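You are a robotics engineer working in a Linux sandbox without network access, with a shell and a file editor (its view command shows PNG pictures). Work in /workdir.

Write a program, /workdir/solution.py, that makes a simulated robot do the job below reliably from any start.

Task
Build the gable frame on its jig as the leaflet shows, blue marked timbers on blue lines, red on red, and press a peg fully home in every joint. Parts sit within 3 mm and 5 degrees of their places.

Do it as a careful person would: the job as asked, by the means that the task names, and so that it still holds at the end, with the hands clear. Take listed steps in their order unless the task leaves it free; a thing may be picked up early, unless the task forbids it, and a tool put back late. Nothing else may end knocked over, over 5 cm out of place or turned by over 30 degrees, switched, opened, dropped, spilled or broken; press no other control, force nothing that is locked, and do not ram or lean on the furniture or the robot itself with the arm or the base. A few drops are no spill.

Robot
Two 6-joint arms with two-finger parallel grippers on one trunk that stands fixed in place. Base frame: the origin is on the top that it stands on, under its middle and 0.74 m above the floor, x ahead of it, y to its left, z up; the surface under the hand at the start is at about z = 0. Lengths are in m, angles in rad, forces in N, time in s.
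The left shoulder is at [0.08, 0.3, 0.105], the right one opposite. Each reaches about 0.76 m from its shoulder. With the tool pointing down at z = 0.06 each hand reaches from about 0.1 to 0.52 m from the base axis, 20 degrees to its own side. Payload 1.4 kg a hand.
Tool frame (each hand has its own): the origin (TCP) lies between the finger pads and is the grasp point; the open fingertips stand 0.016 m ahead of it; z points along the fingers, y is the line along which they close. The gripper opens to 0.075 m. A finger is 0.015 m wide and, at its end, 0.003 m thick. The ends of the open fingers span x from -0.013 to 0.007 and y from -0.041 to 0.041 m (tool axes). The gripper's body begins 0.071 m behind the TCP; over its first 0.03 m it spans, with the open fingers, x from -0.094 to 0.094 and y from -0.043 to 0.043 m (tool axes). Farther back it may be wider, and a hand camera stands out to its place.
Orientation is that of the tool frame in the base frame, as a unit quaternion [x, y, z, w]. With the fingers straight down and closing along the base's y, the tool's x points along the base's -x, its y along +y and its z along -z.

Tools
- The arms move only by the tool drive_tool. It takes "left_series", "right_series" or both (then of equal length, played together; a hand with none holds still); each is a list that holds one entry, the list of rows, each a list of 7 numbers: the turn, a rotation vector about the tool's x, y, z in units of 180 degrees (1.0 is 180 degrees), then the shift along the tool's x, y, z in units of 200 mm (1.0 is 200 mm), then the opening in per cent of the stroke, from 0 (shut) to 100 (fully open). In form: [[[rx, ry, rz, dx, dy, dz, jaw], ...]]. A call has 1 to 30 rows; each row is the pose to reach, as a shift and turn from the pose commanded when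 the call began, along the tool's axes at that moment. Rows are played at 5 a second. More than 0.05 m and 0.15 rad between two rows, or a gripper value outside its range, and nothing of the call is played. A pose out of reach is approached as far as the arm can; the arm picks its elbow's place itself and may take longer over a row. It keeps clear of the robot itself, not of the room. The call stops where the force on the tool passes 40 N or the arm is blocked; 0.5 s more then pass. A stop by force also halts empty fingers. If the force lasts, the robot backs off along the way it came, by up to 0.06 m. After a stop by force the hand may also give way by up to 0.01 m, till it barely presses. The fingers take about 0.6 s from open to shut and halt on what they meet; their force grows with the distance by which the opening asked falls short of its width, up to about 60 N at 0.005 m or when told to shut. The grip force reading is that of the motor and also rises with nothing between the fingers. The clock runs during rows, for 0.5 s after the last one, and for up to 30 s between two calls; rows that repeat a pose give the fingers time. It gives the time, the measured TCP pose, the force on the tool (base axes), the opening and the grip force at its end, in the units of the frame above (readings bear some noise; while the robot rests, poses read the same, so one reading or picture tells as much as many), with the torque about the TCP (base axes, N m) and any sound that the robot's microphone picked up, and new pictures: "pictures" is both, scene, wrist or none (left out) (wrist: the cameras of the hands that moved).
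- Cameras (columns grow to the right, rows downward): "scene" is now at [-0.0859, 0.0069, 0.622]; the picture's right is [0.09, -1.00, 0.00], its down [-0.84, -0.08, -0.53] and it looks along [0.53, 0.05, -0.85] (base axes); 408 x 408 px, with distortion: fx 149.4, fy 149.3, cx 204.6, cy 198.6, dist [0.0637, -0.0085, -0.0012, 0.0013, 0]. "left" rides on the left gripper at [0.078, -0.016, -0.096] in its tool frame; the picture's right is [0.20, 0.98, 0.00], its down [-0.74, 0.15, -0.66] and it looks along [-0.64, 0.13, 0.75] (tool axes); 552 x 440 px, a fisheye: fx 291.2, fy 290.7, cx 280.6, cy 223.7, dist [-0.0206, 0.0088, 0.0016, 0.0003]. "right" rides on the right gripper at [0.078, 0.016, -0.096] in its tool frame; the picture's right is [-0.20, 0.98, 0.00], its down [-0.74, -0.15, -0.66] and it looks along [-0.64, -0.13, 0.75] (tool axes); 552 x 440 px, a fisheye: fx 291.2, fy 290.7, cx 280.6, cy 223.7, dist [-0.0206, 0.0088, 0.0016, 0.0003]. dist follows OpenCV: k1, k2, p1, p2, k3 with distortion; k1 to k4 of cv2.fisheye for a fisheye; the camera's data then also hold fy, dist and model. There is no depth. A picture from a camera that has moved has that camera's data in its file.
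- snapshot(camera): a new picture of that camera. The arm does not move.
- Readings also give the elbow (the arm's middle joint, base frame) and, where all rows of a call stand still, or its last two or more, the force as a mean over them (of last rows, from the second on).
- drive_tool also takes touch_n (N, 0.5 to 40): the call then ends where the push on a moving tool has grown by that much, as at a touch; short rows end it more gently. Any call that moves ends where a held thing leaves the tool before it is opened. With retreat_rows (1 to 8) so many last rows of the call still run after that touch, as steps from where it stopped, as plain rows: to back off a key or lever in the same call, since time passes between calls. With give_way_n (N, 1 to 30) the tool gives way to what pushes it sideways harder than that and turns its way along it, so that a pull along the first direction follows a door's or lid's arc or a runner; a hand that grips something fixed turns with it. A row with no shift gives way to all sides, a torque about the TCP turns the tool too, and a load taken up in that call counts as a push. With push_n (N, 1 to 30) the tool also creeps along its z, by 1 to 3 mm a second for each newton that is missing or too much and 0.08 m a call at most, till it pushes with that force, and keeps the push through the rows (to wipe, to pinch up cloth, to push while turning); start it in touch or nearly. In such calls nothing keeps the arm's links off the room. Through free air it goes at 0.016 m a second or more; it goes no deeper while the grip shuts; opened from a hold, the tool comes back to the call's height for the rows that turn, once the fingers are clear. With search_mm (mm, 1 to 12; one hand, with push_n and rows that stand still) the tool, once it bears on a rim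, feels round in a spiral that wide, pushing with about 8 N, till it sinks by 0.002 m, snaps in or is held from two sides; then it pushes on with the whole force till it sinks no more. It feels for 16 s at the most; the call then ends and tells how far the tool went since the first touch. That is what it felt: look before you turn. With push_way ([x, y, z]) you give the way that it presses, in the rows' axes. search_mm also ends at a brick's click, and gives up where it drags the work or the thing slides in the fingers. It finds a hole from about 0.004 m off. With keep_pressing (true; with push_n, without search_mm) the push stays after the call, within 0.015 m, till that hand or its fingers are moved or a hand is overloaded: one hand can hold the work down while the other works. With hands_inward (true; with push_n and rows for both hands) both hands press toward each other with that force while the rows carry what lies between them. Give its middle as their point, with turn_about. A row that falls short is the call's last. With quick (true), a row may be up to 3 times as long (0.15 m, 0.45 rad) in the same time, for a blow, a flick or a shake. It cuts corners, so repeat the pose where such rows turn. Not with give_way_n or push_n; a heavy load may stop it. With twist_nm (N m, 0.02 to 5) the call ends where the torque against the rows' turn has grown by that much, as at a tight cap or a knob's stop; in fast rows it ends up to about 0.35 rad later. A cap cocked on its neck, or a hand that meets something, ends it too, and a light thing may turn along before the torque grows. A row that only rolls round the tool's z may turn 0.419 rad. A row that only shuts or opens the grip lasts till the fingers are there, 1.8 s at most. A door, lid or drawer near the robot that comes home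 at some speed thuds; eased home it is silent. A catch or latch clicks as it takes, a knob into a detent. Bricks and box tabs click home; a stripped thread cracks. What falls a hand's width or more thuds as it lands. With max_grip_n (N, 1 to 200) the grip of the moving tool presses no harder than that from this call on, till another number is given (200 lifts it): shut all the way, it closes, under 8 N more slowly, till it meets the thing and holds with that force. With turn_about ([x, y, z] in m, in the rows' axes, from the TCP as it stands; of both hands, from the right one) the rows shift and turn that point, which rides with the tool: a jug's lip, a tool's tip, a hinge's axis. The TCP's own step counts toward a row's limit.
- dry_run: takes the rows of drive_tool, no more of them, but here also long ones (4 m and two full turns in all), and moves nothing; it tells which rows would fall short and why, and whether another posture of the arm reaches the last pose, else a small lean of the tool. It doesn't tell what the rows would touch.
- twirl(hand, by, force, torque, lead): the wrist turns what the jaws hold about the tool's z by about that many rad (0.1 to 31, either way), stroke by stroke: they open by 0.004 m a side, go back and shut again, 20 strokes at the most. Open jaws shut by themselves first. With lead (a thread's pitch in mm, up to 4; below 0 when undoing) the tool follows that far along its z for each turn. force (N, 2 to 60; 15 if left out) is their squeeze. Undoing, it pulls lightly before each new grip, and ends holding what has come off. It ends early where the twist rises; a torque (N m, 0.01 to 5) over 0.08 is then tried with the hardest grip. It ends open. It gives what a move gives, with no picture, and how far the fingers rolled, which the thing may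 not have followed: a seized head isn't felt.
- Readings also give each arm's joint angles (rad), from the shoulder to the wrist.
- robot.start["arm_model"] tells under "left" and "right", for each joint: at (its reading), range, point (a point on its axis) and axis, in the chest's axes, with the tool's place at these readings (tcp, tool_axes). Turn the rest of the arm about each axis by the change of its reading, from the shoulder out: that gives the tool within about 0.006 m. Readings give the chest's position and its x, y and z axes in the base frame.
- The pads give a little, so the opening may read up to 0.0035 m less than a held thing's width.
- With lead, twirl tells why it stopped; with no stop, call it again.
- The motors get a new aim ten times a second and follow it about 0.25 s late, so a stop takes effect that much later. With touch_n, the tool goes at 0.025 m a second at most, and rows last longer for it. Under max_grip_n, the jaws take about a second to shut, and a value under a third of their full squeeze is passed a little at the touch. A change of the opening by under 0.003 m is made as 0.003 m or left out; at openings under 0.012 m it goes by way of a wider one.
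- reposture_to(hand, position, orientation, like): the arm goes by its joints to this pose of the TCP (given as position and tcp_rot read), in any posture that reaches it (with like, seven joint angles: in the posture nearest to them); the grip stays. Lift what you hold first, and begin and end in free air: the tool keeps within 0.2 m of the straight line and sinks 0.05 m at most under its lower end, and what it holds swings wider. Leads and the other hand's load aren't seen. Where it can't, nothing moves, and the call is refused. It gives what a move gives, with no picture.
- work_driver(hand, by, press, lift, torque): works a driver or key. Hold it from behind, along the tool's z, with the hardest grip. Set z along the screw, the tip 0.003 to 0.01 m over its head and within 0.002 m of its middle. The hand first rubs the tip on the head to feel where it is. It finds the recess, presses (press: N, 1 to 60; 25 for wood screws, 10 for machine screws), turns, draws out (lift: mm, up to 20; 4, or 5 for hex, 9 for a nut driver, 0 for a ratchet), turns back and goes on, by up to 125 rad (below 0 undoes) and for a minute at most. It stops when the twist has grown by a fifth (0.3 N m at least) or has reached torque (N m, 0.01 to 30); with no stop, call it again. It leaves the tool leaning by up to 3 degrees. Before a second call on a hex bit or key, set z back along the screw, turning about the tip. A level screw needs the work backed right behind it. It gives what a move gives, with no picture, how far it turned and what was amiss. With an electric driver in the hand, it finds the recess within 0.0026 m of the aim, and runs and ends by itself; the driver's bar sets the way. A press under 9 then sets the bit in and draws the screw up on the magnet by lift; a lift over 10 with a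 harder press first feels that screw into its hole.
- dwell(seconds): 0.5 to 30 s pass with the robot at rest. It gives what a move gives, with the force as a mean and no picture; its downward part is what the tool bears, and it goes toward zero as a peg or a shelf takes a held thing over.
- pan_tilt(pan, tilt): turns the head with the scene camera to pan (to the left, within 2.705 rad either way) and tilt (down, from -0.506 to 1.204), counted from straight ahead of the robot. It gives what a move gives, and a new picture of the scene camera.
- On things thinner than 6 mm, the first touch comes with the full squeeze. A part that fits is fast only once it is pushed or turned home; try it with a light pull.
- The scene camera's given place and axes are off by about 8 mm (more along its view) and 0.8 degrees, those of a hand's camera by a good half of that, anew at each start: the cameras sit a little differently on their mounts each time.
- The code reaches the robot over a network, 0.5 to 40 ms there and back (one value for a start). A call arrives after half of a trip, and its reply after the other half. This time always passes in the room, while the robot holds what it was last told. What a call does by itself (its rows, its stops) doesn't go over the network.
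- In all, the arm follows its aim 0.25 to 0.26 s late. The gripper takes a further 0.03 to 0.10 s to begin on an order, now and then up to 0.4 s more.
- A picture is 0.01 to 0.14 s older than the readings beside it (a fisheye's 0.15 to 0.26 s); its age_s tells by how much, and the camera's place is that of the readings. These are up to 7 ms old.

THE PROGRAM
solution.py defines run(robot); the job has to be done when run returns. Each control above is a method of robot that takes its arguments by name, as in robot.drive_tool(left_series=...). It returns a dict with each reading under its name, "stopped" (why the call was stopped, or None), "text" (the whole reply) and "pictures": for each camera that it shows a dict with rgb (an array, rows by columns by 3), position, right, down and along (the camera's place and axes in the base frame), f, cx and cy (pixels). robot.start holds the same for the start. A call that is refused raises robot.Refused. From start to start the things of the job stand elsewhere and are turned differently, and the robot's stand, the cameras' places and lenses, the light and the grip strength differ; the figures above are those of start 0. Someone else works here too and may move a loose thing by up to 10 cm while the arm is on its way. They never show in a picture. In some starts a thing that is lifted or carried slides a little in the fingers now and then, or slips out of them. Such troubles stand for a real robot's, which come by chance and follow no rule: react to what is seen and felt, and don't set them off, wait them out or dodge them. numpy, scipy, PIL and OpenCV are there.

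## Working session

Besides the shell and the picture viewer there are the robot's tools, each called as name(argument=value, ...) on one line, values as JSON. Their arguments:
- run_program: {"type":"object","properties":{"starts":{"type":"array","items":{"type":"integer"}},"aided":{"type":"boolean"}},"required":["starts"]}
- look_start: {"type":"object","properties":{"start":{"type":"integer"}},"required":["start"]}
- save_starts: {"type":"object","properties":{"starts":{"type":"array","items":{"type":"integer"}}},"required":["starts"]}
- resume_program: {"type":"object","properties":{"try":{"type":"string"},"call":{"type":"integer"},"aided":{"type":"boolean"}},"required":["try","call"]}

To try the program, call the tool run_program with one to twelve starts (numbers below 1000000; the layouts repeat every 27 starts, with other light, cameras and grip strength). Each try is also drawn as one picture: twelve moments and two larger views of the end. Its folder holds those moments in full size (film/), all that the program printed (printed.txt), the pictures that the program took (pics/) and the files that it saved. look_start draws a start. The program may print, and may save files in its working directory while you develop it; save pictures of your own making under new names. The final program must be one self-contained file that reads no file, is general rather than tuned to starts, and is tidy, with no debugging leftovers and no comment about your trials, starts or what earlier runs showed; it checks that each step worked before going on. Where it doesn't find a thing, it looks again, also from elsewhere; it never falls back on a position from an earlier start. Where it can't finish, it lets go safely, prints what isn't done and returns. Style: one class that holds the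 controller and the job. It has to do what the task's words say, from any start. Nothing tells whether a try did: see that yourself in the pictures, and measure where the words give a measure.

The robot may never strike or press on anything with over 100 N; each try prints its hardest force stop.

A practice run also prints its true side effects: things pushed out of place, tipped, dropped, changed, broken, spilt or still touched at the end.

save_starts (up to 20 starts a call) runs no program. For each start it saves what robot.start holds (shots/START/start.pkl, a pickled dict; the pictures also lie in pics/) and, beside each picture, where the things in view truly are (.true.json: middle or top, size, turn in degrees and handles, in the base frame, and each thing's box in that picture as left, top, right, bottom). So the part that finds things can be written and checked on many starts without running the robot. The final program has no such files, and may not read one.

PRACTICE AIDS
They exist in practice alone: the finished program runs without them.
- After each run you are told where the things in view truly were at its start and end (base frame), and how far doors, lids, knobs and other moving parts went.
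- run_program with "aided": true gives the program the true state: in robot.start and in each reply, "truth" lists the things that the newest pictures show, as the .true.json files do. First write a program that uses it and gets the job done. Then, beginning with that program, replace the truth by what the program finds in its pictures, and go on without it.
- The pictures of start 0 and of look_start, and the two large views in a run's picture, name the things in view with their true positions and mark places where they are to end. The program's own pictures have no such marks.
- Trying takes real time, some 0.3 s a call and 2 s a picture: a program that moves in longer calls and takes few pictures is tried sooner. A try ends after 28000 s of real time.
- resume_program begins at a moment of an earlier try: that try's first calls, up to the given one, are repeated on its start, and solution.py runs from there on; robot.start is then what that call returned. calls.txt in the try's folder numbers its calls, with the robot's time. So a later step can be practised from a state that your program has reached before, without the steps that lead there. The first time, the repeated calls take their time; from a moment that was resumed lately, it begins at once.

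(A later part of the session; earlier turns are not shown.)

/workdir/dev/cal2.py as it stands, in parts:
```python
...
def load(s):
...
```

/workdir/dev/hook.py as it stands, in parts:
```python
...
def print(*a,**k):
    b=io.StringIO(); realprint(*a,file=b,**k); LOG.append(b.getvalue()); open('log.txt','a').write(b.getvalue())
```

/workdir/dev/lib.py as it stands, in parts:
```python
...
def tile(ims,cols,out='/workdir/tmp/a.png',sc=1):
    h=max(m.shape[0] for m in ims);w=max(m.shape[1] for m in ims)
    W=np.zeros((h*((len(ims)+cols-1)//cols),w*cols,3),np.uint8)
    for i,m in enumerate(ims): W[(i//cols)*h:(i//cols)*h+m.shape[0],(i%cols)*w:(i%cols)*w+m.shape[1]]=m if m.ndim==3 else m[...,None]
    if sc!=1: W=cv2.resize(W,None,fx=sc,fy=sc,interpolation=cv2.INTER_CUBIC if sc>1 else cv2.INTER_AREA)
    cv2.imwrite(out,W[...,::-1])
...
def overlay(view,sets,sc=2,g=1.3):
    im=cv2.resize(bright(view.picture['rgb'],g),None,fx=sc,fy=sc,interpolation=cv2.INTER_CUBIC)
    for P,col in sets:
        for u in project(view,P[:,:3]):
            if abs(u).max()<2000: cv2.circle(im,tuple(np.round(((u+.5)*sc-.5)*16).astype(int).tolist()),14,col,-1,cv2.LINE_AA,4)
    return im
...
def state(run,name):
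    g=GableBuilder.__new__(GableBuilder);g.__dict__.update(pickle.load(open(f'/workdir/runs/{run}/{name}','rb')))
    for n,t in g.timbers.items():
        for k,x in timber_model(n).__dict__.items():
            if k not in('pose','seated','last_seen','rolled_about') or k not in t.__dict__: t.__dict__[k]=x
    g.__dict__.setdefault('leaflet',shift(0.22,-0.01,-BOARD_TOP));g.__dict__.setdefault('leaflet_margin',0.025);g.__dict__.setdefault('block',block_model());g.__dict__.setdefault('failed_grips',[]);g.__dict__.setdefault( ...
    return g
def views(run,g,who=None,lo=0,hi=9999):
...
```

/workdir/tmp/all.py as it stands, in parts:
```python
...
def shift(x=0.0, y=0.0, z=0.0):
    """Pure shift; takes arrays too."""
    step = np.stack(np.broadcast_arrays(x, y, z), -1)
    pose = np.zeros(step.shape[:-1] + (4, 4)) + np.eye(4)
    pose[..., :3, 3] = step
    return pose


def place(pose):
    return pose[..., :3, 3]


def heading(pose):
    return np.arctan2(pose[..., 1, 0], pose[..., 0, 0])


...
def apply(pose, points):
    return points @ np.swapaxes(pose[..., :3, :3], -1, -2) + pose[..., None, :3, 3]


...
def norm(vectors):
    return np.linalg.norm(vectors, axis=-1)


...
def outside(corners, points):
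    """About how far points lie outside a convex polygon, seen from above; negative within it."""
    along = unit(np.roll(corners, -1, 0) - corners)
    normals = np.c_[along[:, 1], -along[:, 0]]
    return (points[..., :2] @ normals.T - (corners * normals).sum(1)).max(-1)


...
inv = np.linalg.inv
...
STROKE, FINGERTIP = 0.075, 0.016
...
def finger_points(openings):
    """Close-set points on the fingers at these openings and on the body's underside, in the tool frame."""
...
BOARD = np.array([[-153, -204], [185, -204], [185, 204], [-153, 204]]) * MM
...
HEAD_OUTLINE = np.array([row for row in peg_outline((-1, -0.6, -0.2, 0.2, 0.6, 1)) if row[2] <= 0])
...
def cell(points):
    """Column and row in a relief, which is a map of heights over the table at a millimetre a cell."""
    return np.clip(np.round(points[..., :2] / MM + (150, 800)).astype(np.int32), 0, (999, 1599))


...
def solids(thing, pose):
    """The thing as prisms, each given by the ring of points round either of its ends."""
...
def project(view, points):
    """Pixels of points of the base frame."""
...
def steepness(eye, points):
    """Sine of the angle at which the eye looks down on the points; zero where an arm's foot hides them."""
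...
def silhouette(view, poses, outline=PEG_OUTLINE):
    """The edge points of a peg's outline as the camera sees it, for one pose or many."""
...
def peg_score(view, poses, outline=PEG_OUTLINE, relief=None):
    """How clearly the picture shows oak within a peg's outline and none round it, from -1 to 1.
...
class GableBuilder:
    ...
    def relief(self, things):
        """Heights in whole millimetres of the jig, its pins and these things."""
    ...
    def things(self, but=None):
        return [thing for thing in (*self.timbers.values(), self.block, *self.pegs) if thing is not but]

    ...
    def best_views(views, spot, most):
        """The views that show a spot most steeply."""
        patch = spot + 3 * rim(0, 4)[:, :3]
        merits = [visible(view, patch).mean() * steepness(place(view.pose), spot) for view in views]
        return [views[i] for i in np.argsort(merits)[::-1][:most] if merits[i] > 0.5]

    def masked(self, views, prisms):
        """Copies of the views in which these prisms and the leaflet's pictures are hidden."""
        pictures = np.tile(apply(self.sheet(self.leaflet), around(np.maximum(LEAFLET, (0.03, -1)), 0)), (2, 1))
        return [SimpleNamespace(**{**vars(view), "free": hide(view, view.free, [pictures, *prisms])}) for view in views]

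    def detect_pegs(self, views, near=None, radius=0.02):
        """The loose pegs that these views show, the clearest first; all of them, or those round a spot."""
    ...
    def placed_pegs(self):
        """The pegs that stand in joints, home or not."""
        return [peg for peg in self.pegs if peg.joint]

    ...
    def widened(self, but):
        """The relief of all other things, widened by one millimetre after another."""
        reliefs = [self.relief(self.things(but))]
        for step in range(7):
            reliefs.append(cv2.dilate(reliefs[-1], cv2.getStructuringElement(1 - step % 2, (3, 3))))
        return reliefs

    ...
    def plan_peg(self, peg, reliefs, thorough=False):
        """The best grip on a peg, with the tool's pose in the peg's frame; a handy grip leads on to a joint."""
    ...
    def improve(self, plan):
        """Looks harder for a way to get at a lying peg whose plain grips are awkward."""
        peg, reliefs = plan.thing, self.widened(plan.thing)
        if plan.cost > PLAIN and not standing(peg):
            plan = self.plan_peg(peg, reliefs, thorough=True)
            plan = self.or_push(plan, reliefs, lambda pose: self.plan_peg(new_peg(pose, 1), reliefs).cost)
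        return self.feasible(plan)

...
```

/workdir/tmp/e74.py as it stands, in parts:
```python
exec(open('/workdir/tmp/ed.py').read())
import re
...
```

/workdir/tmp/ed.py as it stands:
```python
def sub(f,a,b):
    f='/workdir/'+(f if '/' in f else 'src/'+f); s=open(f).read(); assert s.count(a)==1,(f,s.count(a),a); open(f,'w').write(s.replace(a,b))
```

View /workdir/tmp/a.png

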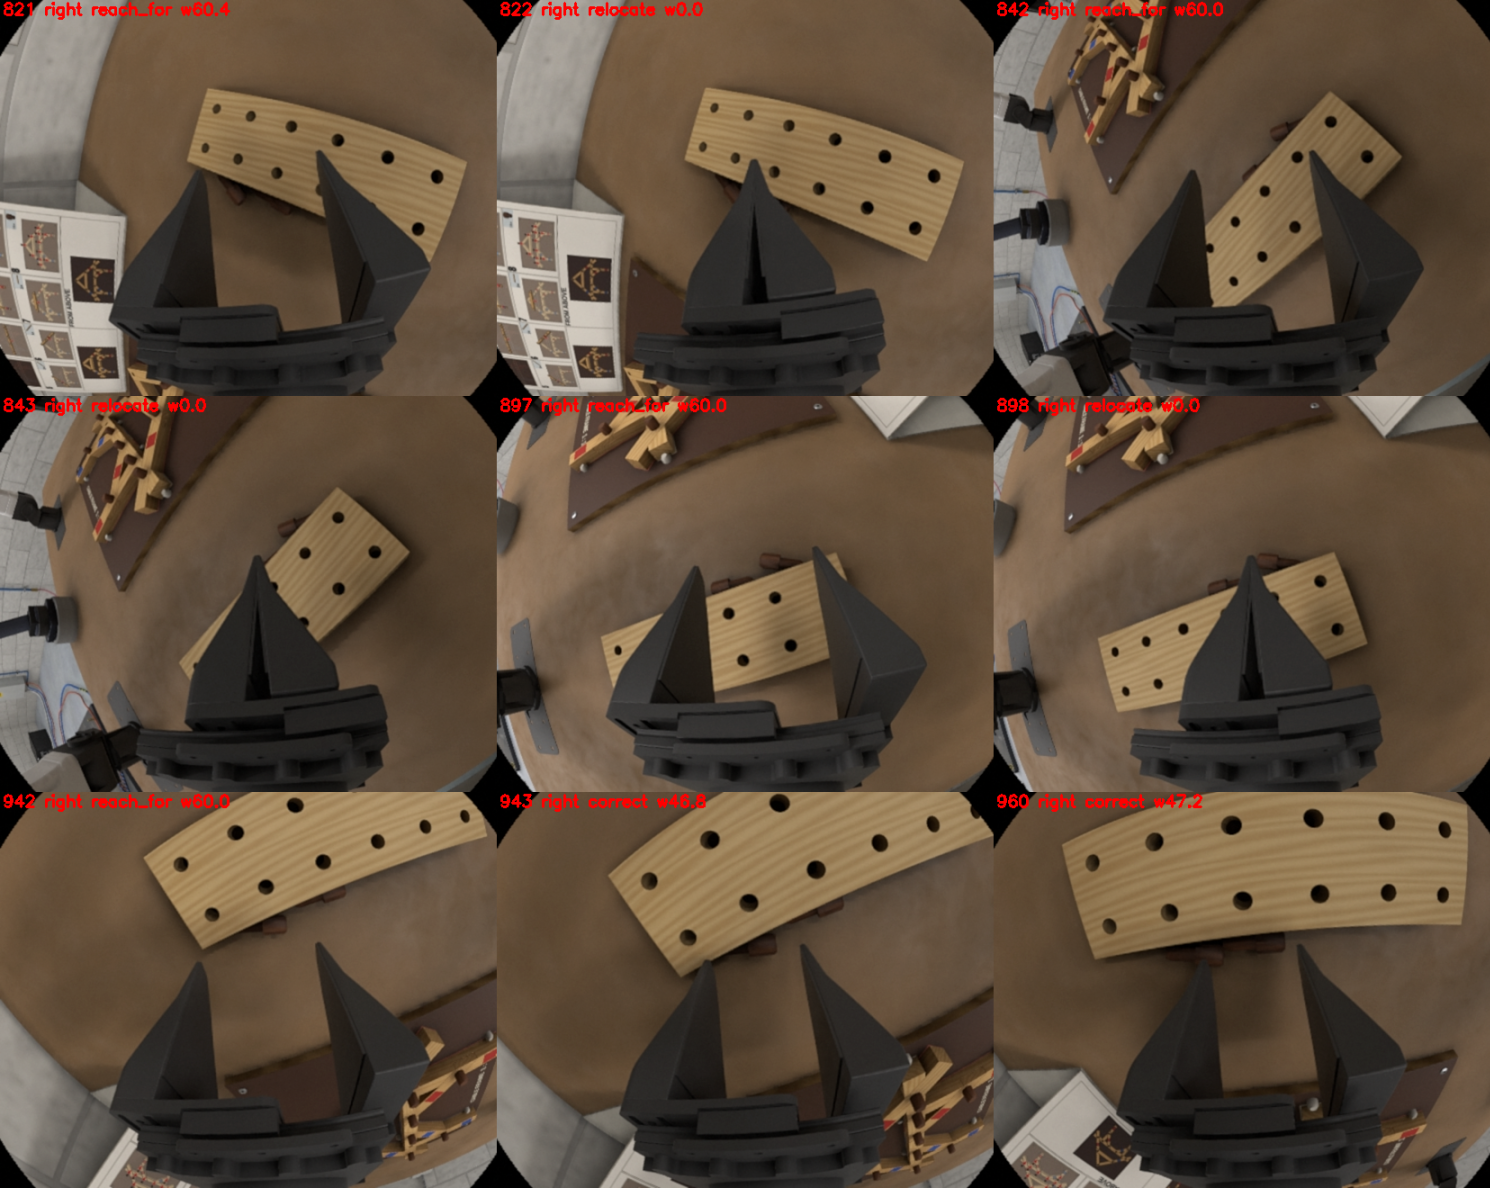

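```bash
cd /workdir; cat > tmp/t104.py <<'E'
exec(open('/workdir/dev/lib.py').read())
import re
for run in sorted(glob.glob('runs/042_start*')+glob.glob('runs/040_start*')):
    run=run[5:]; out=[]
    for m in re.finditer(r'saved (\S+) at call (\d+)',open(f'runs/{run}/log.txt').read()):
        g=pickle.load(open(f'runs/{run}/{m.group(1)}','rb')); b=g['block'].pose
        s='None' if b is None else str((place(b)[:2]*1e3).round())+str(round(np.degrees(heading(b))))
        if not out or out[-1][1]!=s: out.append((m.group(2),s))
    print(run,out)
E
python3 tmp/t104.py; cat src/c_vision.py | sed -n 1,400p
```

```text
040_start1 [('85', '[ 356. -316.]180'), ('859', '[ 356. -315.]180'), ('945', '[ 355. -313.]0')]
040_start10 [('86', '[ 379. -310.]0'), ('744', '[ 379. -310.]-180')]
040_start12 [('85', '[ 374. -304.]-179')]
040_start4 [('86', '[ 367. -313.]-180')]
040_start5 [('87', '[ 365. -367.]179')]
040_start7 [('85', '[ 387. -307.]-180'), ('834', '[ 388. -307.]180')]
040_start8 [('85', '[ 375. -303.]-179')]
040_start9 [('85', '[ 374. -318.]178')]
042_start1 [('86', '[ 356. -315.]0')]
042_start13 [('85', '[ 373. -310.]0')]
042_start15 [('85', '[ 379. -310.]-180'), ('950', '[ 374. -304.]0'), ('1001', '[ 377. -310.]-4')]
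042_start16 [('85', '[ 374. -311.]0'), ('738', '[ 376. -310.]180')]
042_start17 [('86', '[ 373. -309.]-180')]
042_start18 [('85', '[ 372. -310.]180')]
042_start19 [('86', '[ 371. -305.]-180'), ('745', '[ 370. -305.]0'), ('851', '[ 371. -306.]-180')]
042_start2 [('85', '[ 275. -308.]-179'), ('697', '[ 276. -307.]1')]


# ------------------------------------------------------------------------------------ vision

def camera_pose(picture):
    pose = shift(*picture["position"])
    pose[:3, :3] = Rotation.from_matrix(np.transpose([picture[k] for k in ("right", "down", "along")])).as_matrix()
    return pose


def project(view, points):
    """Pixels of points of the base frame."""
    lens, k = view.picture, view.picture["dist"]
    x, y, z = np.moveaxis((points - place(view.pose)) @ view.pose[:3, :3], -1, 0)
    if lens["model"] == "fisheye":
        radius = np.hypot(x, y) + 1e-12
        angle = np.minimum(np.arctan2(radius, z), 1.7)
        scale = angle * np.polyval([*k[::-1], 1], angle**2) / radius
    else:
        z = np.maximum(z, MM)
        scale = np.polyval([k[1], k[0], 1], np.minimum((x * x + y * y) / (z * z), 4)) / z
    return np.stack([lens["cx"] + lens["f"] * x * scale, lens["cy"] + lens["fy"] * y * scale], -1)


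def unproject(view, pixels, z):
    """Where the rays of a hand camera's pixels meet the level z."""
    lens = view.picture
    flat = (np.asarray(pixels, float) - (lens["cx"], lens["cy"])) / (lens["f"], lens["fy"])
    angle = bent = norm(flat)[..., None]
    for _ in range(4):
        angle = bent / np.polyval([*lens["dist"][::-1], 1], angle**2)
    rays = np.concatenate([np.sin(angle) * unit(flat), np.cos(angle)], -1) @ view.pose[:3, :3].T
    return place(view.pose) + rays * (z - view.pose[2, 3]) / np.minimum(rays[..., 2:], -1e-3)


def sample(image, pixels):
    """Values of an image at any array of pixels; zero outside of it."""
    count = pixels.size // 2
    flat = np.resize(pixels.astype(np.float32), (count // 1024 + 1, 1024, 2))
    values = cv2.remap(image, flat, None, cv2.INTER_LINEAR).reshape(-1, *image.shape[2:])
    return values[:count].reshape(pixels.shape[:-1] + image.shape[2:])


def blur(image, sigma):
    return cv2.GaussianBlur(image, (0, 0), sigma)


def channels(rgb):
    """One value for each kind of edge: red, white and blue lines, and pale wood."""
    red, green, blue = np.moveaxis(rgb, -1, 0)
    return np.stack([red, green, blue, (red + green) / 2])


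def tints(rgb):
    """Red over green and green over blue, as logarithms."""
    return -np.diff(np.log(rgb + 4), axis=-1)


def oak_map(rgb, board_tint):
    """How much each pixel looks like a peg, from 0 to 1: redder than table and timbers, yellower than the jig."""
    redder, yellower = np.moveaxis(tints(blur(rgb.astype(np.float32), 0.8)) - np.float32(board_tint), -1, 0)
    return np.clip(np.minimum((redder - 0.38 * yellower + 0.115) / 0.13, (yellower - 0.3 * redder) / 0.1), 0, 1)


def colours(view, pixels):
    return sample(view.picture["rgb"].astype(np.float32), pixels)


def visible(view, points):
    return sample(view.free, project(view, points)) > 0


def steepness(eye, points):
    """Sine of the angle at which the eye looks down on the points; zero where an arm's foot hides them."""
    rays = points - eye
    sines = -unit(rays)[..., 2]
    for foot in (arm_base(hand)[:2] for hand in SIDE):
        share = np.clip(((foot - eye[..., :2]) * unit(rays[..., :2])).sum(-1) / norm(rays[..., :2]), 0, 1)
        sines = sines * (norm(eye[..., :2] + share[..., None] * rays[..., :2] - foot) > 0.05)
    return sines


def line_maps(rgb):
    """How much each pixel looks like a thin red, white or blue line."""
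    logs = blur(np.log(rgb.astype(np.float32) + 8), 0.8)
    red, green, blue = np.moveaxis(cv2.morphologyEx(logs, cv2.MORPH_TOPHAT, np.ones((9, 9), np.uint8)), -1, 0)
    return np.clip(np.dstack([2 * (red - 0.7 * blue - 0.08), (np.minimum(red, green) - 0.15) * (blue > 0.6 * red),
                              1.5 * (blue - red - 0.08)]), 0, 1)


def hide(view, free, prisms, margin=3):
    """A copy of the mask of free pixels, without what these prisms cover."""
    free = free.copy()
    for prism in prisms:
        top, bottom = np.split(np.round(project(view, prism)).astype(np.int32), 2)
        sides = np.stack([top, np.roll(top, -1, 0), np.roll(bottom, -1, 0), bottom], 1)
        for polygon in (top, bottom, *sides):
            cv2.fillPoly(free, [polygon], 0)
        cv2.polylines(free, [top, bottom, *sides], True, 0, 2 * margin)
    return free


def find_edges(view, edges, radius):
    """Looks across each edge point for its edge: gives pixels, normals and contrasts."""
    pixels = project(view, edges[:, :3])
    along = unit(project(view, edges[:, :3] + MM * edges[:, 3:6]) - pixels)
    normal = np.c_[along[:, 1], -along[:, 0]]
    offsets = np.arange(-radius - 4, radius + 4.1, 0.5)
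    grid = (pixels[:, None, None] + normal[:, None, None] * offsets[:, None, None]
            + along[:, None, None] * np.array([[-1.5], [0], [1.5]]))
    taps = np.arange(-8, 9) / 2
    ridge = (1 - (taps / 1.6)**2) * np.exp(-(taps / 1.6)**2 / 2)
    response = np.zeros((len(edges), len(offsets) - 16), np.float32)
    for channel in np.unique(edges[:, 6]).astype(int):
        rows = edges[:, 6] == channel
        kernel = ridge - ridge.mean() if channel < WOOD else taps * np.exp(-taps**2 / 1.5)
        values = channels(colours(view, grid[rows]).mean(2))
        if channel == OAK:  # in the gripper's shadow, a peg is merely dark
            profiles = [sample(view.oak, grid[rows]).mean(2) / 2, -np.log(values[WOOD] + 8) / 3, *values[:WOOD]]
        else:
            profiles = [values[channel] / (values[channel].max(1, keepdims=True) + 10)]
            if channel == WOOD:  # before white paper, wood is the darker one
                profiles.append(-np.maximum(values[BLUE] - 100, 0) / 400)
        steps = np.array([cv2.filter2D(profile, -1, kernel[None] / kernel[kernel > 0].sum()) for profile in profiles])
        if channel == OAK:  # tint and darkness tell a peg's edge from others; the plain colours place it best
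            likely = np.clip(cv2.dilate(steps[:2].max(0), np.ones((1, 5))) / 0.08 - 0.3, 0, 1)
            steps = [likely * np.linalg.norm(steps[2:], axis=0) / (values[WOOD].max(1, keepdims=True) + 40)]
        response[rows] = np.max(steps, 0)[:, 8:-8]
    offsets = offsets[9:-9]
    before, middle, after = response[:, :-2], response[:, 1:-1], response[:, 2:]
    peaks = middle * (middle >= before) * (middle >= after)
    best = np.arange(len(edges)), (peaks * np.exp(-(offsets / radius)**2)).argmax(1)
    fine = (before[best] - after[best]) / np.minimum(before[best] - 2 * middle[best] + after[best], -1e-6) / 4
    return pixels + normal * (offsets[best[1]] + np.clip(fine, -0.5, 0.5))[:, None], normal, peaks[best]


def fit_edges(view, edges, free, pivot, cov, radii=(8, 4, 2.5, 2.5)):
    """Moves a set of edge points onto their edges in the picture, within a prior covariance.

    Gives the motion, its covariance, and the number and the share of the visible points that fit."""
    twist, prior = np.zeros(6), inv(cov)
    fit = SimpleNamespace(motion=np.eye(4), cov=cov, count=0, share=0.0)
    for radius in radii:
        pixels = project(view, apply(fit.motion, edges[:, :3]))
        seen = edges[sample(free, pixels) > 0]
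        if len(seen) < 6:
            return SimpleNamespace(motion=np.eye(4), cov=cov, count=0, share=0.0)
        found, normal, contrast = find_edges(view, moved(fit.motion, seen), radius)
        for _ in range(4):
            points = apply(fit.motion, seen[:, :3])
            nudged = project(view, points + np.vstack([np.zeros(3), 1e-5 * np.eye(3)])[:, None])
            miss, *rest = ((found - nudged) * normal).sum(-1)
            slope = (miss - rest).T / 1e-5
            rows = np.c_[np.cross(points - pivot - twist[3:], slope), slope]
            weight = np.clip(contrast / 0.08 - 0.5, 0, 1) / (1 + (miss / (radius / 5))**2)
            fit.cov = inv(rows.T @ (rows * weight[:, None]) + prior)
            twist = twist + fit.cov @ (rows.T @ (weight * miss) - prior @ twist)
            fit.motion = motion(twist, pivot)
        fit.count = int(((contrast > 0.06) & (np.abs(miss) < 1.0)).sum())
        fit.share = fit.count / len(seen)
    return fit


def search_lines(view, lines, cov, rng):
    """Coarse search for the motion about the camera that puts the jig's lines onto the picture's."""
    maps, pivot, lines = line_maps(view.picture["rgb"]) * view.free[..., None], place(view.pose), lines[::2]
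    root = np.linalg.cholesky(cov)
    twists, scale = 1.2 * rng.normal(size=(5000, 6)) @ root.T, 0.4
    for sigma in (5, 4, 4, 3, 3, 2, 2, 1.5):
        values = sample(blur(maps, sigma), project(view, apply(motion(twists, pivot), lines[:, :3])))
        score = np.sqrt(values[:, np.arange(len(lines)), lines[:, 6].astype(int)]).sum(1)
        best = twists[np.argsort(-score)[:40]]
        twists = np.vstack([best, np.repeat(best, 25, 0) + scale * rng.normal(size=(1000, 6)) @ root.T])
        scale *= 0.7
    return motion(twists[0], pivot)


def top_view(view, image, bounds, z, step):
    """The image as seen from above on the level z; rows run along x and columns along y."""
    (x0, x1), (y0, y1) = bounds
    xs, ys = np.meshgrid(np.arange(x0, x1, step), np.arange(y0, y1, step), indexing="ij")
    points = np.dstack([xs, ys, np.full_like(xs, z)])
    return sample(image, project(view, points)), points


def spot_jig(picture):
    """Rough place and heading of the jig: in the scene picture it is darker than all four sides round it."""
    step = 4 * MM
    view = SimpleNamespace(picture=picture, pose=camera_pose(picture))
    shade, points = top_view(view, np.log(picture["rgb"][..., 1].astype(np.float32) + 8),
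                             ((0.0, 0.9), (-0.5, 0.6)), BOARD_TOP, step)
    shade = np.clip(shade, *np.percentile(shade[20:150, 50:-50], (15, 55)))
    offsets = np.moveaxis(np.mgrid[-80:81, -80:81], 0, -1) * step
    found = []
    for angle in np.radians(np.arange(-20, 21, 2)):
        local = offsets @ spin(Z, angle)[:2, :2]
        beyond = np.dstack([BOARD.min(0) - local, local - BOARD.max(0)])
        depth, side = beyond.max(-1), beyond.argmax(-1)
        score = 0.0
        for nearest in (side == i for i in range(4)):
            inner, outer = nearest & (depth < 0) & (depth > -24 * MM), nearest & (depth > 0) & (depth < 16 * MM)
            score = score + np.sqrt(np.maximum(cv2.filter2D(shade, -1, outer / outer.sum() - inner / inner.sum()), 0))
        cell = np.unravel_index(score.argmax(), score.shape)
        found.append((score[cell], *points[cell][:2], angle))
    return np.array(max(found)[1:])


def summits(score, least, most, apart=9):
    """Cells of the highest local maxima of a map."""
    cells = np.argwhere((score > least) & (score >= cv2.dilate(score, np.ones((apart, apart), np.uint8))))
    return tuple(cells[np.argsort(-score[tuple(cells.T)])[:most]].T)


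def below(view, image, z):
    """The image from above on the level z, at a millimetre a cell, the cells' places, and which of them it shows."""
    reach = 1.7 * (view.pose[2, 3] - z) * np.array([-1, 1])
    values, points = top_view(view, image.astype(np.float32), place(view.pose)[:2, None] + reach, z, MM)
    return values, points, visible(view, points)


def find_keys(view):
    """Pixels of what looks like a hole in wood (under WHITE), a red mark or a blue mark."""
    rgb, points, shown = below(view, view.picture["rgb"], HEIGHT)
    shade = blur(np.log(channels(rgb)[WOOD] + 8), 1)
    ring = np.sort([np.roll(shade, np.round(1.5 * spot / MM).astype(int), (0, 1)) for spot in rim(0, 12)[:, :2]], 0)
    red, green, blue = np.moveaxis(blur(rgb, 5) + 8, -1, 0)
    scores = {WHITE: blur(ring[1] - blur(shade, 1.5), 1) * (green > 1.1 * blue),
              RED: (red - green) / (red + green) - 0.2, BLUE: (blue - red) / (blue + red) + 0.05}
    shown = cv2.erode(np.uint8(shown), np.ones((9, 9), np.uint8))
    return {kind: project(view, points[summits(score * shown, 0.15, 25)]) for kind, score in scores.items()}


def key_places(views, kind, z):
    """The holes or marks of all views on the level z, each of them once."""
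    points = np.vstack([unproject(view, view.keys[kind], z) for view in views])
    near = norm(points[:, None] - points) < 2.5 * MM
    return (near @ points / near.sum(1)[:, None])[~np.triu(near, 1).any(0)]


def exposed(view, thing, pose):
    """The thing's edge points at this pose, except those hidden in notches and those beside a sliver of a side face."""
    points, eye = thing.edges[:, :3], place(inv(pose) @ view.pose)
    passing = points + (eye - points) * (points[:, 2] / (points[:, 2] - eye[2]))[:, None]
    hidden = (np.min([outside(face, passing) for face in thing.faces], 0) < MM) & (points[:, 2] < 0)
    facing = (np.cross(thing.edges[:, 3:6], [0, 0, 1]) * unit(eye - points)).sum(1)
    side = facing * thing.height / norm(eye - points) * view.picture["f"]
    sliver = (side > 0.7) & (side < 5) & (outside(thing.outline, points) > -0.1 * MM)
    return moved(pose, thing.edges[~hidden & ~sliver])


def fit_thing(view, thing, pose, cov, pivot=None, **options):
    """Fits a flat thing to the picture; the evidence weighs the edge points that fit against those that do not."""
    fit = fit_edges(view, exposed(view, thing, pose), view.free, place(pose) if pivot is None else pivot, cov, **options)
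    fit.pose = fit.motion @ pose
    fit.evidence = fit.count * (3 - 2 / max(fit.share, 0.01))
    return fit


def guess_poses(views, thing, ground):
    """Poses of a flat thing that put two of its holes or marks onto two in the pictures."""
    keys = [(key, key_places(views, kind, ground + thing.height + key[2])) for kind, key in thing.keys[::-1][:6]]
    poses = []
    for (a, starts), (b, ends) in itertools.combinations(keys, 2):
        spans = (ends - starts[:, None])[..., :2]
        i, j = np.nonzero(np.abs(norm(spans) - norm((b - a)[:2])) < 2.5 * MM + 0.02 * norm(b - a))
        turn = np.arctan2(*spans[i, j].T[::-1]) - np.arctan2(*(b - a)[1::-1])
        poses.append(shift(*((starts[i] + ends[j]) / 2).T) @ spin(Z, turn) @ shift(*-(a + b) / 2))
    return np.concatenate(poses)


def outline_score(view, edges, poses):
    """A quick count of the edge points that have the brighter side within, for each of many poses."""
    inward = 2 * MM * np.cross([0, 0, 1], edges[:, 3:6])
    pixels = project(view, np.stack([apply(poses, edges[:, :3] + way * inward) for way in (1, -1)]))
    inner, outer = channels(colours(view, pixels))[WOOD] + 8
    return ((np.clip(np.log(inner / outer) / 0.15, -1, 1) - 0.5) * sample(view.free, pixels).all(0)).sum(1)


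def well_marked(view, thing, pose):
    """Whether the thing's mark, if it is in view, has its colour."""
    kind, key = thing.keys[-1]
    point = apply(pose, key[None])
    if kind == WHITE or not visible(view, point)[0]:
        return True
    red, green, blue = colours(view, project(view, point))[0]
    return blue > 1.2 * red if kind == BLUE else red > 1.7 * green


def pale_map(rgb):
    """How strongly yellow each pixel is, as a logarithm; the timbers are more so than all else."""
    values = channels(blur(rgb.astype(np.float32), 1))
    return np.log(np.maximum(values[WOOD] - values[BLUE], 0) + 30)


def bar_spot(view, length):
    """Score, middle and heading of the clearest pale bar of this length."""
    step, found = 3 * MM, []
    shade, points = top_view(view, pale_map(view.picture["rgb"]), place(view.pose)[:2, None] + (-0.3, 0.3), 0.03, step)
    shown = visible(view, points) & (steepness(place(view.pose), points) > 0.5) & on_table(points)
    layers = np.float32(np.dstack([shade, shown, points[..., :2]]))
    for turn in np.arange(0, np.pi, 0.05):
        warp = cv2.getRotationMatrix2D((100, 100), -np.degrees(turn), 1)
        shade, shown, x, y = cv2.split(cv2.warpAffine(layers, warp, (200, 200)))
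        ridge = np.clip((shade - np.maximum(np.roll(shade, 7, 1), np.roll(shade, -7, 1))) / 0.3, -1, 1)
        score = cv2.blur(ridge * shown, (3, int(length / step)), borderType=cv2.BORDER_CONSTANT)
        best = np.unravel_index(score.argmax(), score.shape)
        found.append((score[best], x[best], y[best], turn))
    return max(found)


def search_bar(views, length, spot, rng):
    """The score and the pose of the pale bar near a spot that best fits the views, whichever way it is rolled."""
    edges = trace(strip((-length / 2, 0), (length / 2, 0)), 0, WOOD)[::2]
    inward, maps = np.cross([0, 0, 1], edges[:, 3:6]), [pale_map(view.picture["rgb"]) for view in views]
    scale = np.array([15 * MM, 15 * MM, 0.05, 8 * MM, 0.1])
    tries = np.r_[spot, 0.025, 0] + scale * rng.normal(size=(4000, 5))
    for _ in range(9):
        x, y, yaw, z, pitch = tries.T
        poses, score = shift(x, y, z) @ spin(Z, yaw) @ spin(Y, pitch), 0
        for view, shade in zip(views, maps):
            nearer = np.sign(((place(inv(poses) @ view.pose)[:, None] - edges[:, :3]) * inward).sum(-1, keepdims=True))
            outline = edges[:, :3] + nearer * (0, 0, HEIGHT / 2)
            pixels = project(view, np.stack([apply(poses, outline + way * 3 * MM * inward) for way in (1, -1)]))
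            inner, outer = sample(shade, pixels)
            score = score + ((np.tanh((inner - outer) / 0.3) - 0.2) * sample(view.free, pixels).all(0)).mean(1)
        order, scale = np.argsort(-score)[:25], 0.65 * scale
        tries = np.vstack([tries[order], np.repeat(tries[order], 20, 0) + scale * rng.normal(size=(500, 5))])
    return score[order[0]] / len(views), poses[order[0]]


def silhouette(view, poses, outline=PEG_OUTLINE):
    """The edge points of a peg's outline as the camera sees it, for one pose or many."""
    along, ray = poses[..., :3, 2], unit(place(poses) - place(view.pose))
    across = unit(np.cross(ray, along))
    depth = np.cross(across, along) * np.where((along * ray).sum(-1, keepdims=True) > 0, 1, -1)
    axes = np.stack([across, depth, along], -2)
    points = outline[:, :3] @ axes + place(poses)[..., None, :]
    return np.concatenate([points, outline[:, 3:] @ axes, np.full_like(points[..., :1], OAK)], -1)


def fit_peg(view, pose, cov, outline=PEG_OUTLINE):
    """Fits a peg's outline to the picture, from starts all over the range that the covariance allows."""
    sizes, axes = np.linalg.eigh(cov[3:, 3:])
    reaches = np.round(2.2 * np.sqrt(sizes) / (2 * MM))
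    fits = []
    for start in 2 * MM * grid(*(np.arange(-reach, reach + 1) for reach in reaches)).T @ axes.T:
        fit = fit_edges(view, silhouette(view, shift(*start) @ pose, outline), view.free, place(pose), cov, (4, 2.5, 2.5))
        fit.pose = fit.motion @ shift(*start) @ pose
        step = place(fit.pose) - place(pose)
        fit.evidence = fit.count * (3 - 2 / max(fit.share, 0.01)) - 0.3 * step @ inv(cov[3:, 3:]) @ step
        fits.append(fit)
    return max(fits, key=lambda fit: fit.evidence)


def peg_score(view, poses, outline=PEG_OUTLINE, relief=None):
    """How clearly the picture shows oak within a peg's outline and none round it, from -1 to 1.

    What the relief hides counts for a little."""
    edges = silhouette(view, poses, outline)
    inward = 1.3 * MM * unit(np.cross(place(view.pose) - edges[..., :3], edges[..., 3:6]))
    pixels = project(view, np.stack([edges[..., :3] + inward, edges[..., :3] - inward]))
    inner, outer = sample(view.oak, pixels)
    shown, marks = sample(view.free, pixels).all(0), np.tanh((inner - outer) / 0.4)
    if relief is not None:
        points = edges[..., :3] + np.multiply.outer((7 * MM, 20 * MM), unit(place(view.pose) - edges[..., :3]))
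        marks = np.where((height(relief, points) > points[..., 2]).any(0), np.maximum(marks, 0.4), marks)
    return (marks * shown).sum(-1) / np.maximum(shown.sum(-1), 0.5 * shown.shape[-1])


def peg_spots(view):
    """Places of patches of oak that are seen steeply enough."""
    oak, points, shown = below(view, view.oak, 10 * MM)
    return points[summits(blur(oak * shown, 5) * (steepness(place(view.pose), points) > 0.55), 0.25, 20, 19)]


def search_peg(views, spot, relief, rng):
    """The score and the pose of the lying peg near a spot that best fits the views."""
    scale, yaws = np.array([5 * MM, 5 * MM, 0.4]), rng.uniform(-np.pi, np.pi, 2000)
    origins = spot - spin(Z, yaws)[:, :3, 0] * rng.uniform(-HEAD / 2, SHANK, (len(yaws), 1))
    tries = np.c_[origins[:, :2], yaws] + 0.6 * scale * rng.normal(size=(len(yaws), 3))
    for _ in range(7):
        poses = resting(relief, *tries.T)
        end_on = [(unit(place(poses) - place(view.pose)) * poses[:, :3, 2]).sum(1) for view in views]
        scores = [peg_score(view, poses, relief=relief) for view in views] - 0.25 * np.power(end_on, 6)
        score = np.sort(scores, 0)[-3:].mean(0) - 0.2 * poses[:, 2, 2]**2
        order, scale = np.argsort(-score)[:25], 0.6 * scale
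        tries = np.vstack([tries[order], np.repeat(tries[order], 12, 0) + scale * rng.normal(size=(300, 3))])
    return score[order[0]], poses[order[0]]
```

```bash
cd /workdir; cat > tmp/t105.py <<'E'
exec(open('/workdir/dev/lib.py').read())
g=state('042_start15','p8.pkl'); g.robot=SimpleNamespace(n=0)
ims=[]
for p in g.pegs:
    if p.seated: continue
    print(place(p.pose)*1e3,p.pose[:3,2],p.score)
    rel=g.widened(p); pl=g.plan_peg(p,rel); th=g.plan_peg(p,rel,True); print(' plain',pl.cost,pl.width,'thorough',th.cost,th.width)
    for k in range(3):
        pl=g.improve(g.plan_peg(p,rel)); T=p.pose@pl.tool
        print('  ',round(pl.cost,1),pl.way,place(T@shift(z=FINGERTIP))*1e3,T[:3,2])
        if pl.way is None: continue
        im=cv2.cvtColor(np.uint8(np.clip(g.relief(g.things())*8.,0,255)),cv2.COLOR_GRAY2RGB); c=cell(place(p.pose)); im=cv2.resize(im[c[1]-60:c[1]+60,c[0]-60:c[0]+60],None,fx=4,fy=4,interpolation=0)
        for s,col in((0,(255,0,0)),(1,(0,255,0))):
            P=apply(shift(*s*pl.way)@T,finger_points([0])); P=P[P[:,2]<0.027]
            for u in (cell(P)-c+60)*4+2: cv2.circle(im,tuple(u.tolist()),1,col,-1)
        ims.append(im)
tile(ims,3)
E
python3 tmp/t105.py
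```

```text
[ 398.123 -268.203    6.5  ] [ 0.996 -0.089  0.   ] 0.7829957743538513
 plain inf 0.008 thorough 37.1458222104045 0.035
   16.0 [0.022 0.053 0.   ] [ 384.054 -297.509   44.338] [ 0.617 -0.483 -0.621]
   17.7 [0.022 0.054 0.   ] [ 389.437 -299.806   34.958] [ 0.505 -0.618 -0.602]
   15.6 [-0.     0.049  0.   ] [ 400.653 -287.838   30.833] [ 0.518 -0.548 -0.657]
[ 441.469 -263.721    6.5  ] [ 0.931 -0.365  0.   ] 0.7661379601969717
 plain inf 0.008 thorough 23.467371949358668 0.013000000000000001
   15.5 [0.038 0.038 0.   ] [ 420.022 -285.348   44.261] [ 0.654 -0.428 -0.623]
   15.6 [0.049 0.021 0.   ] [ 410.813 -277.293   39.18 ] [ 0.386 -0.688 -0.615]
   15.2 [-0.036  0.036  0.   ] [ 466.672 -287.54    33.27 ] [ 0.45  -0.573 -0.685]
```

```bash
cd /workdir; cat > tmp/t106.py <<'E'
exec(open('/workdir/dev/lib.py').read())
ims=[]
for run,st,lo,hi in(('042_start19','p9.pkl',634,684),('042_start1','p8.pkl',500,915)):
    g=state(run,st); g.robot=SimpleNamespace(n=0)
    for p in g.pegs:
        if p.seated: continue
        print(run,place(p.pose)*1e3,place(inv(g.jig)@p.pose)*1e3,p.pose[:3,2],p.score)
        if outside(BOARD,place(inv(g.jig)@p.pose))<0:
            V=views(run,g,'survey',lo,hi)
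            for v in g.best_views(V,place(p.pose),4):
                s=peg_score(v,p.pose); im=overlay(v,[(silhouette(v,p.pose),(0,255,255))]+[(silhouette(v,q.pose,HEAD_OUTLINE),(0,255,0)) for q in g.placed_pegs()],4,1.5)
                c=(project(v,place(p.pose))*4).astype(int); im=np.pad(im,((200,200),(200,200),(0,0)))[c[1]:c[1]+400,c[0]:c[0]+400].copy()
                cv2.putText(im,f'{run[9:]}:{v.n} {s:.2f}',(5,20),0,.7,(255,255,0),2); ims.append(im)
tile(ims,4)
E
python3 tmp/t106.py
```

```text
042_start19 [385.918  35.752  18.5  ] [ 23.757 -48.029   6.5  ] [-0.137 -0.991  0.   ] 0.744825014679262
042_start1 [ 370.591 -272.233    6.5  ] [  22.063 -349.02    -5.5  ] [ 0.988 -0.156  0.   ] 0.6637579573566375
042_start1 [365.368 126.823  18.5  ] [14.571 50.     6.5  ] [0.158 0.987 0.   ] 0.8308299609591779
```

View /workdir/tmp/a.png

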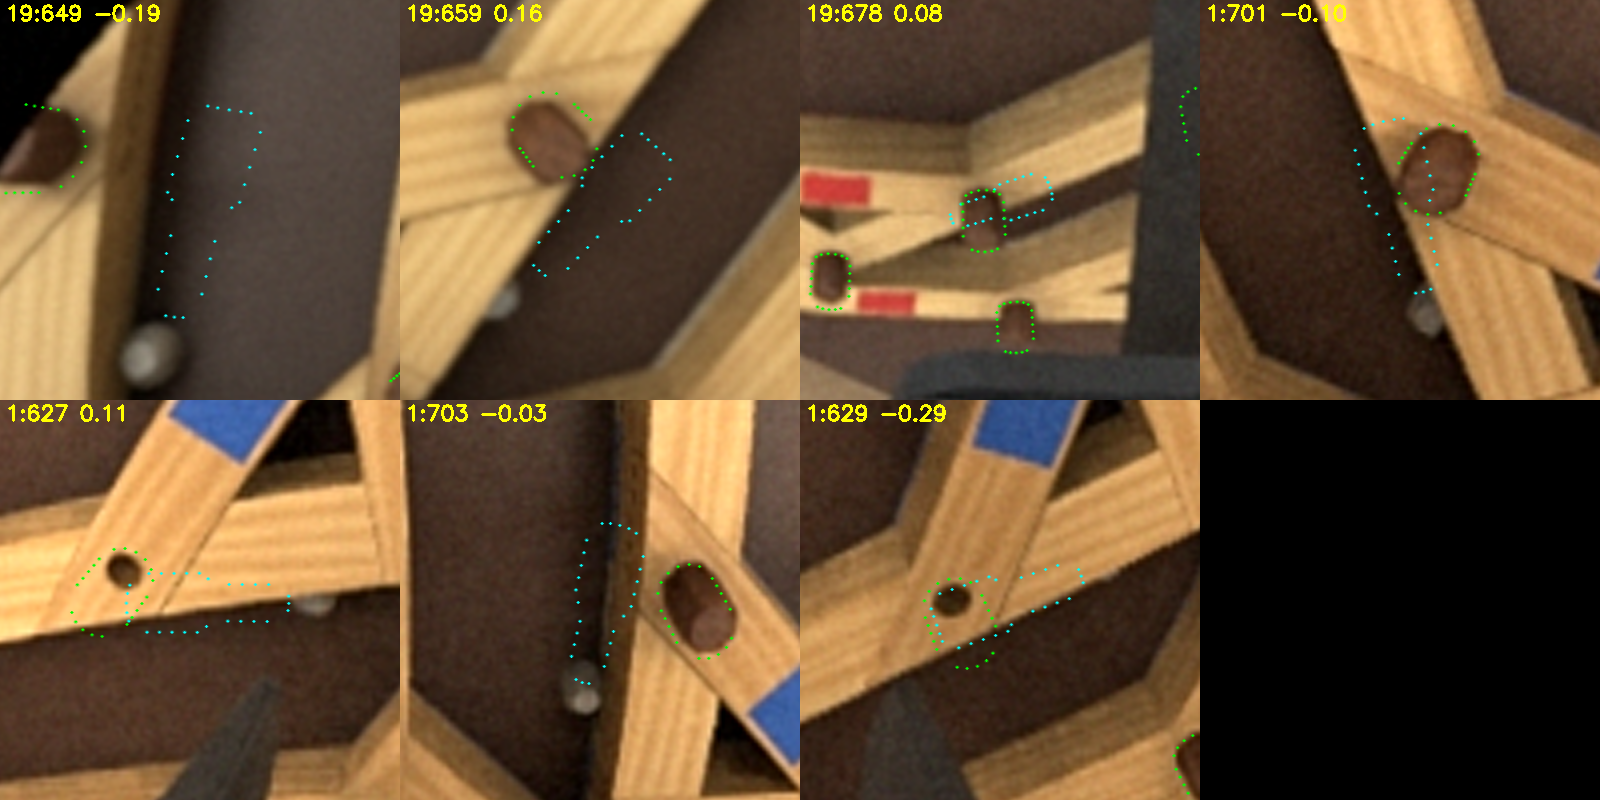

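```bash
cd /workdir; cat > tmp/t107.py <<'E'
exec(open('/workdir/dev/lib.py').read())
ims=[]
for run,st,lo,hi in(('042_start19','p9.pkl',634,684),('042_start1','p8.pkl',600,915)):
    g=state(run,st); g.robot=SimpleNamespace(n=0); relief=g.relief([*g.timbers.values(),g.block])
    for p in g.pegs:
        if not p.seated and outside(BOARD,place(inv(g.jig)@p.pose))<0:
            V=views(run,g,'survey',lo,hi); M=g.masked(V,[solids(q,q.pose)[0] for q in g.placed_pegs()])
            S=[peg_score(v,p.pose,relief=relief) for v in M]
            for i in np.argsort(S)[::-1][:4]:
                v=V[i]; im=overlay(v,[(silhouette(v,p.pose),(0,255,255))]+[(silhouette(v,q.pose,HEAD_OUTLINE),(0,255,0)) for q in g.placed_pegs()],4,1.5)
                c=(project(v,place(p.pose))*4).astype(int); c=np.clip(c,0,(2200,1760)); im=np.pad(im,((200,200),(200,200),(0,0)))[c[1]:c[1]+400,c[0]:c[0]+400].copy()
                cv2.putText(im,f'{run[9:]}:{v.n} {S[i]:.2f} {peg_score(M[i],p.pose):.2f} st{steepness(place(v.pose),place(p.pose)):.2f} {v.who[-6]}',(5,20),0,.6,(255,255,0),2); ims.append(im)
tile(ims,4)
E
python3 tmp/t107.py
```

```text
(no output)
```

View /workdir/tmp/a.png

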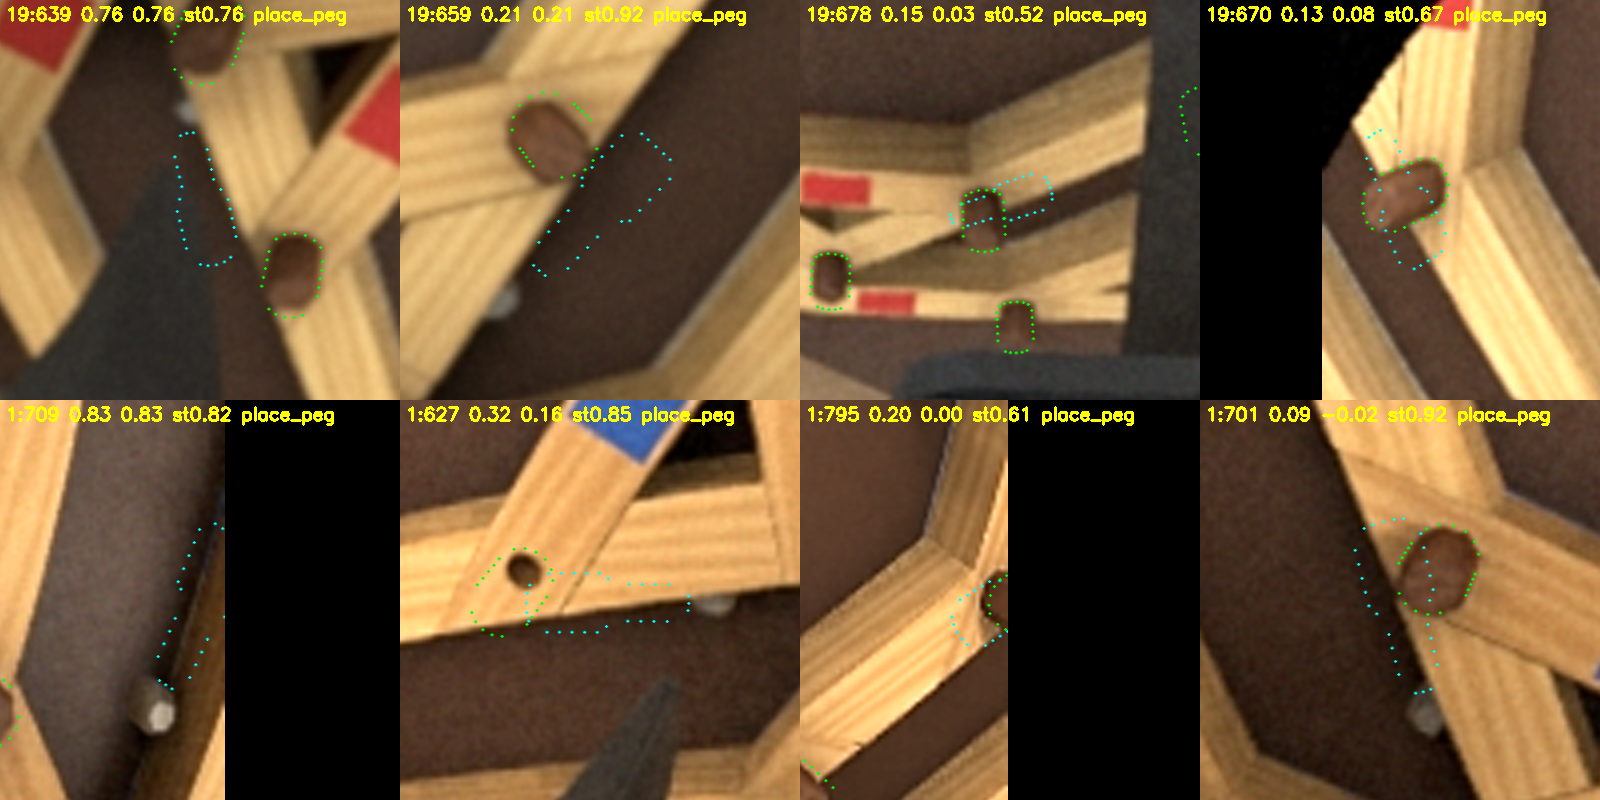

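```bash
cd /workdir; cat > tmp/e1.py <<'E'
exec(open('/workdir/tmp/ed.py').read())
sub('c_vision.py','''    return (marks * shown).sum(-1) / np.maximum(shown.sum(-1), 0.5 * shown.shape[-1])''',
'''    sides = np.c_[outline[:, 0] >= 0, outline[:, 0] <= 0].astype(float)
    return ((marks * shown) @ sides / np.maximum(shown @ sides, sides.sum(0) / 2)).mean(-1)''')
sub('c_vision.py','''    What the relief hides counts for a little."""''','''    Both of its sides have to be in the picture, and what the relief hides counts for a little."""''')
E
cat tmp/ed.py; cat > tmp/t108.py <<'E'
exec(open('/workdir/dev/lib.py').read())
cv2.setNumThreads(0)
out={}
for run in sys.argv[2:]:
    g=state(run,'survey.pkl'); g.robot=SimpleNamespace(n=0); g.pegs=[]; g.rng=np.random.default_rng(1)
    V=views(run,g,'take_stock',0,90)
    T={}
    for v in V:
        t=v.truth or []; t=t.get('things',t) if isinstance(t,dict) else t
        for x in t:
            if x['name']=='oak peg': T[tuple(np.round(x['centre'],2))]=np.array(x['centre'])
    P=g.detect_pegs([v for v in V if v.hand=='right'])+g.detect_pegs([v for v in V if v.hand=='left'])
    T=np.array(list(T.values())); res=[]
    for p in P:
        d=norm(T[:,:2]-place(p.pose)[:2]); res.append((round(float(p.score),2),int(d.argmin()) if d.min()<0.03 else -1,tuple((place(p.pose)[:2]*1e3).round().astype(int).tolist())))
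    true=[r for r in res if r[1]>=0]
    print(run,len(T),'found',len({r[1] for r in true}),'low true',[r[0] for r in true if r[0]<.8],'false',[(r[0],r[2]) for r in res if r[1]<0],flush=True)
E
R="042_start1 042_start13 042_start15 042_start16 042_start17 042_start18 042_start19 042_start2 040_start4 040_start5 040_start7 040_start8 040_start9 040_start10 040_start12"
python3 tmp/t108.py x $R > tmp/old.txt & sleep 5; python3 tmp/e1.py; python3 tmp/t108.py x $R > tmp/new.txt; wait; cat tmp/old.txt; echo; cat tmp/new.txt
```

```text
def sub(f,a,b):
    f='/workdir/'+(f if '/' in f else 'src/'+f); s=open(f).read(); assert s.count(a)==1,(f,s.count(a),a); open(f,'w').write(s.replace(a,b))
Still running in the background as job /tmp/bash_jobs.1000/1829179b1cf3 (pid 11089).
```

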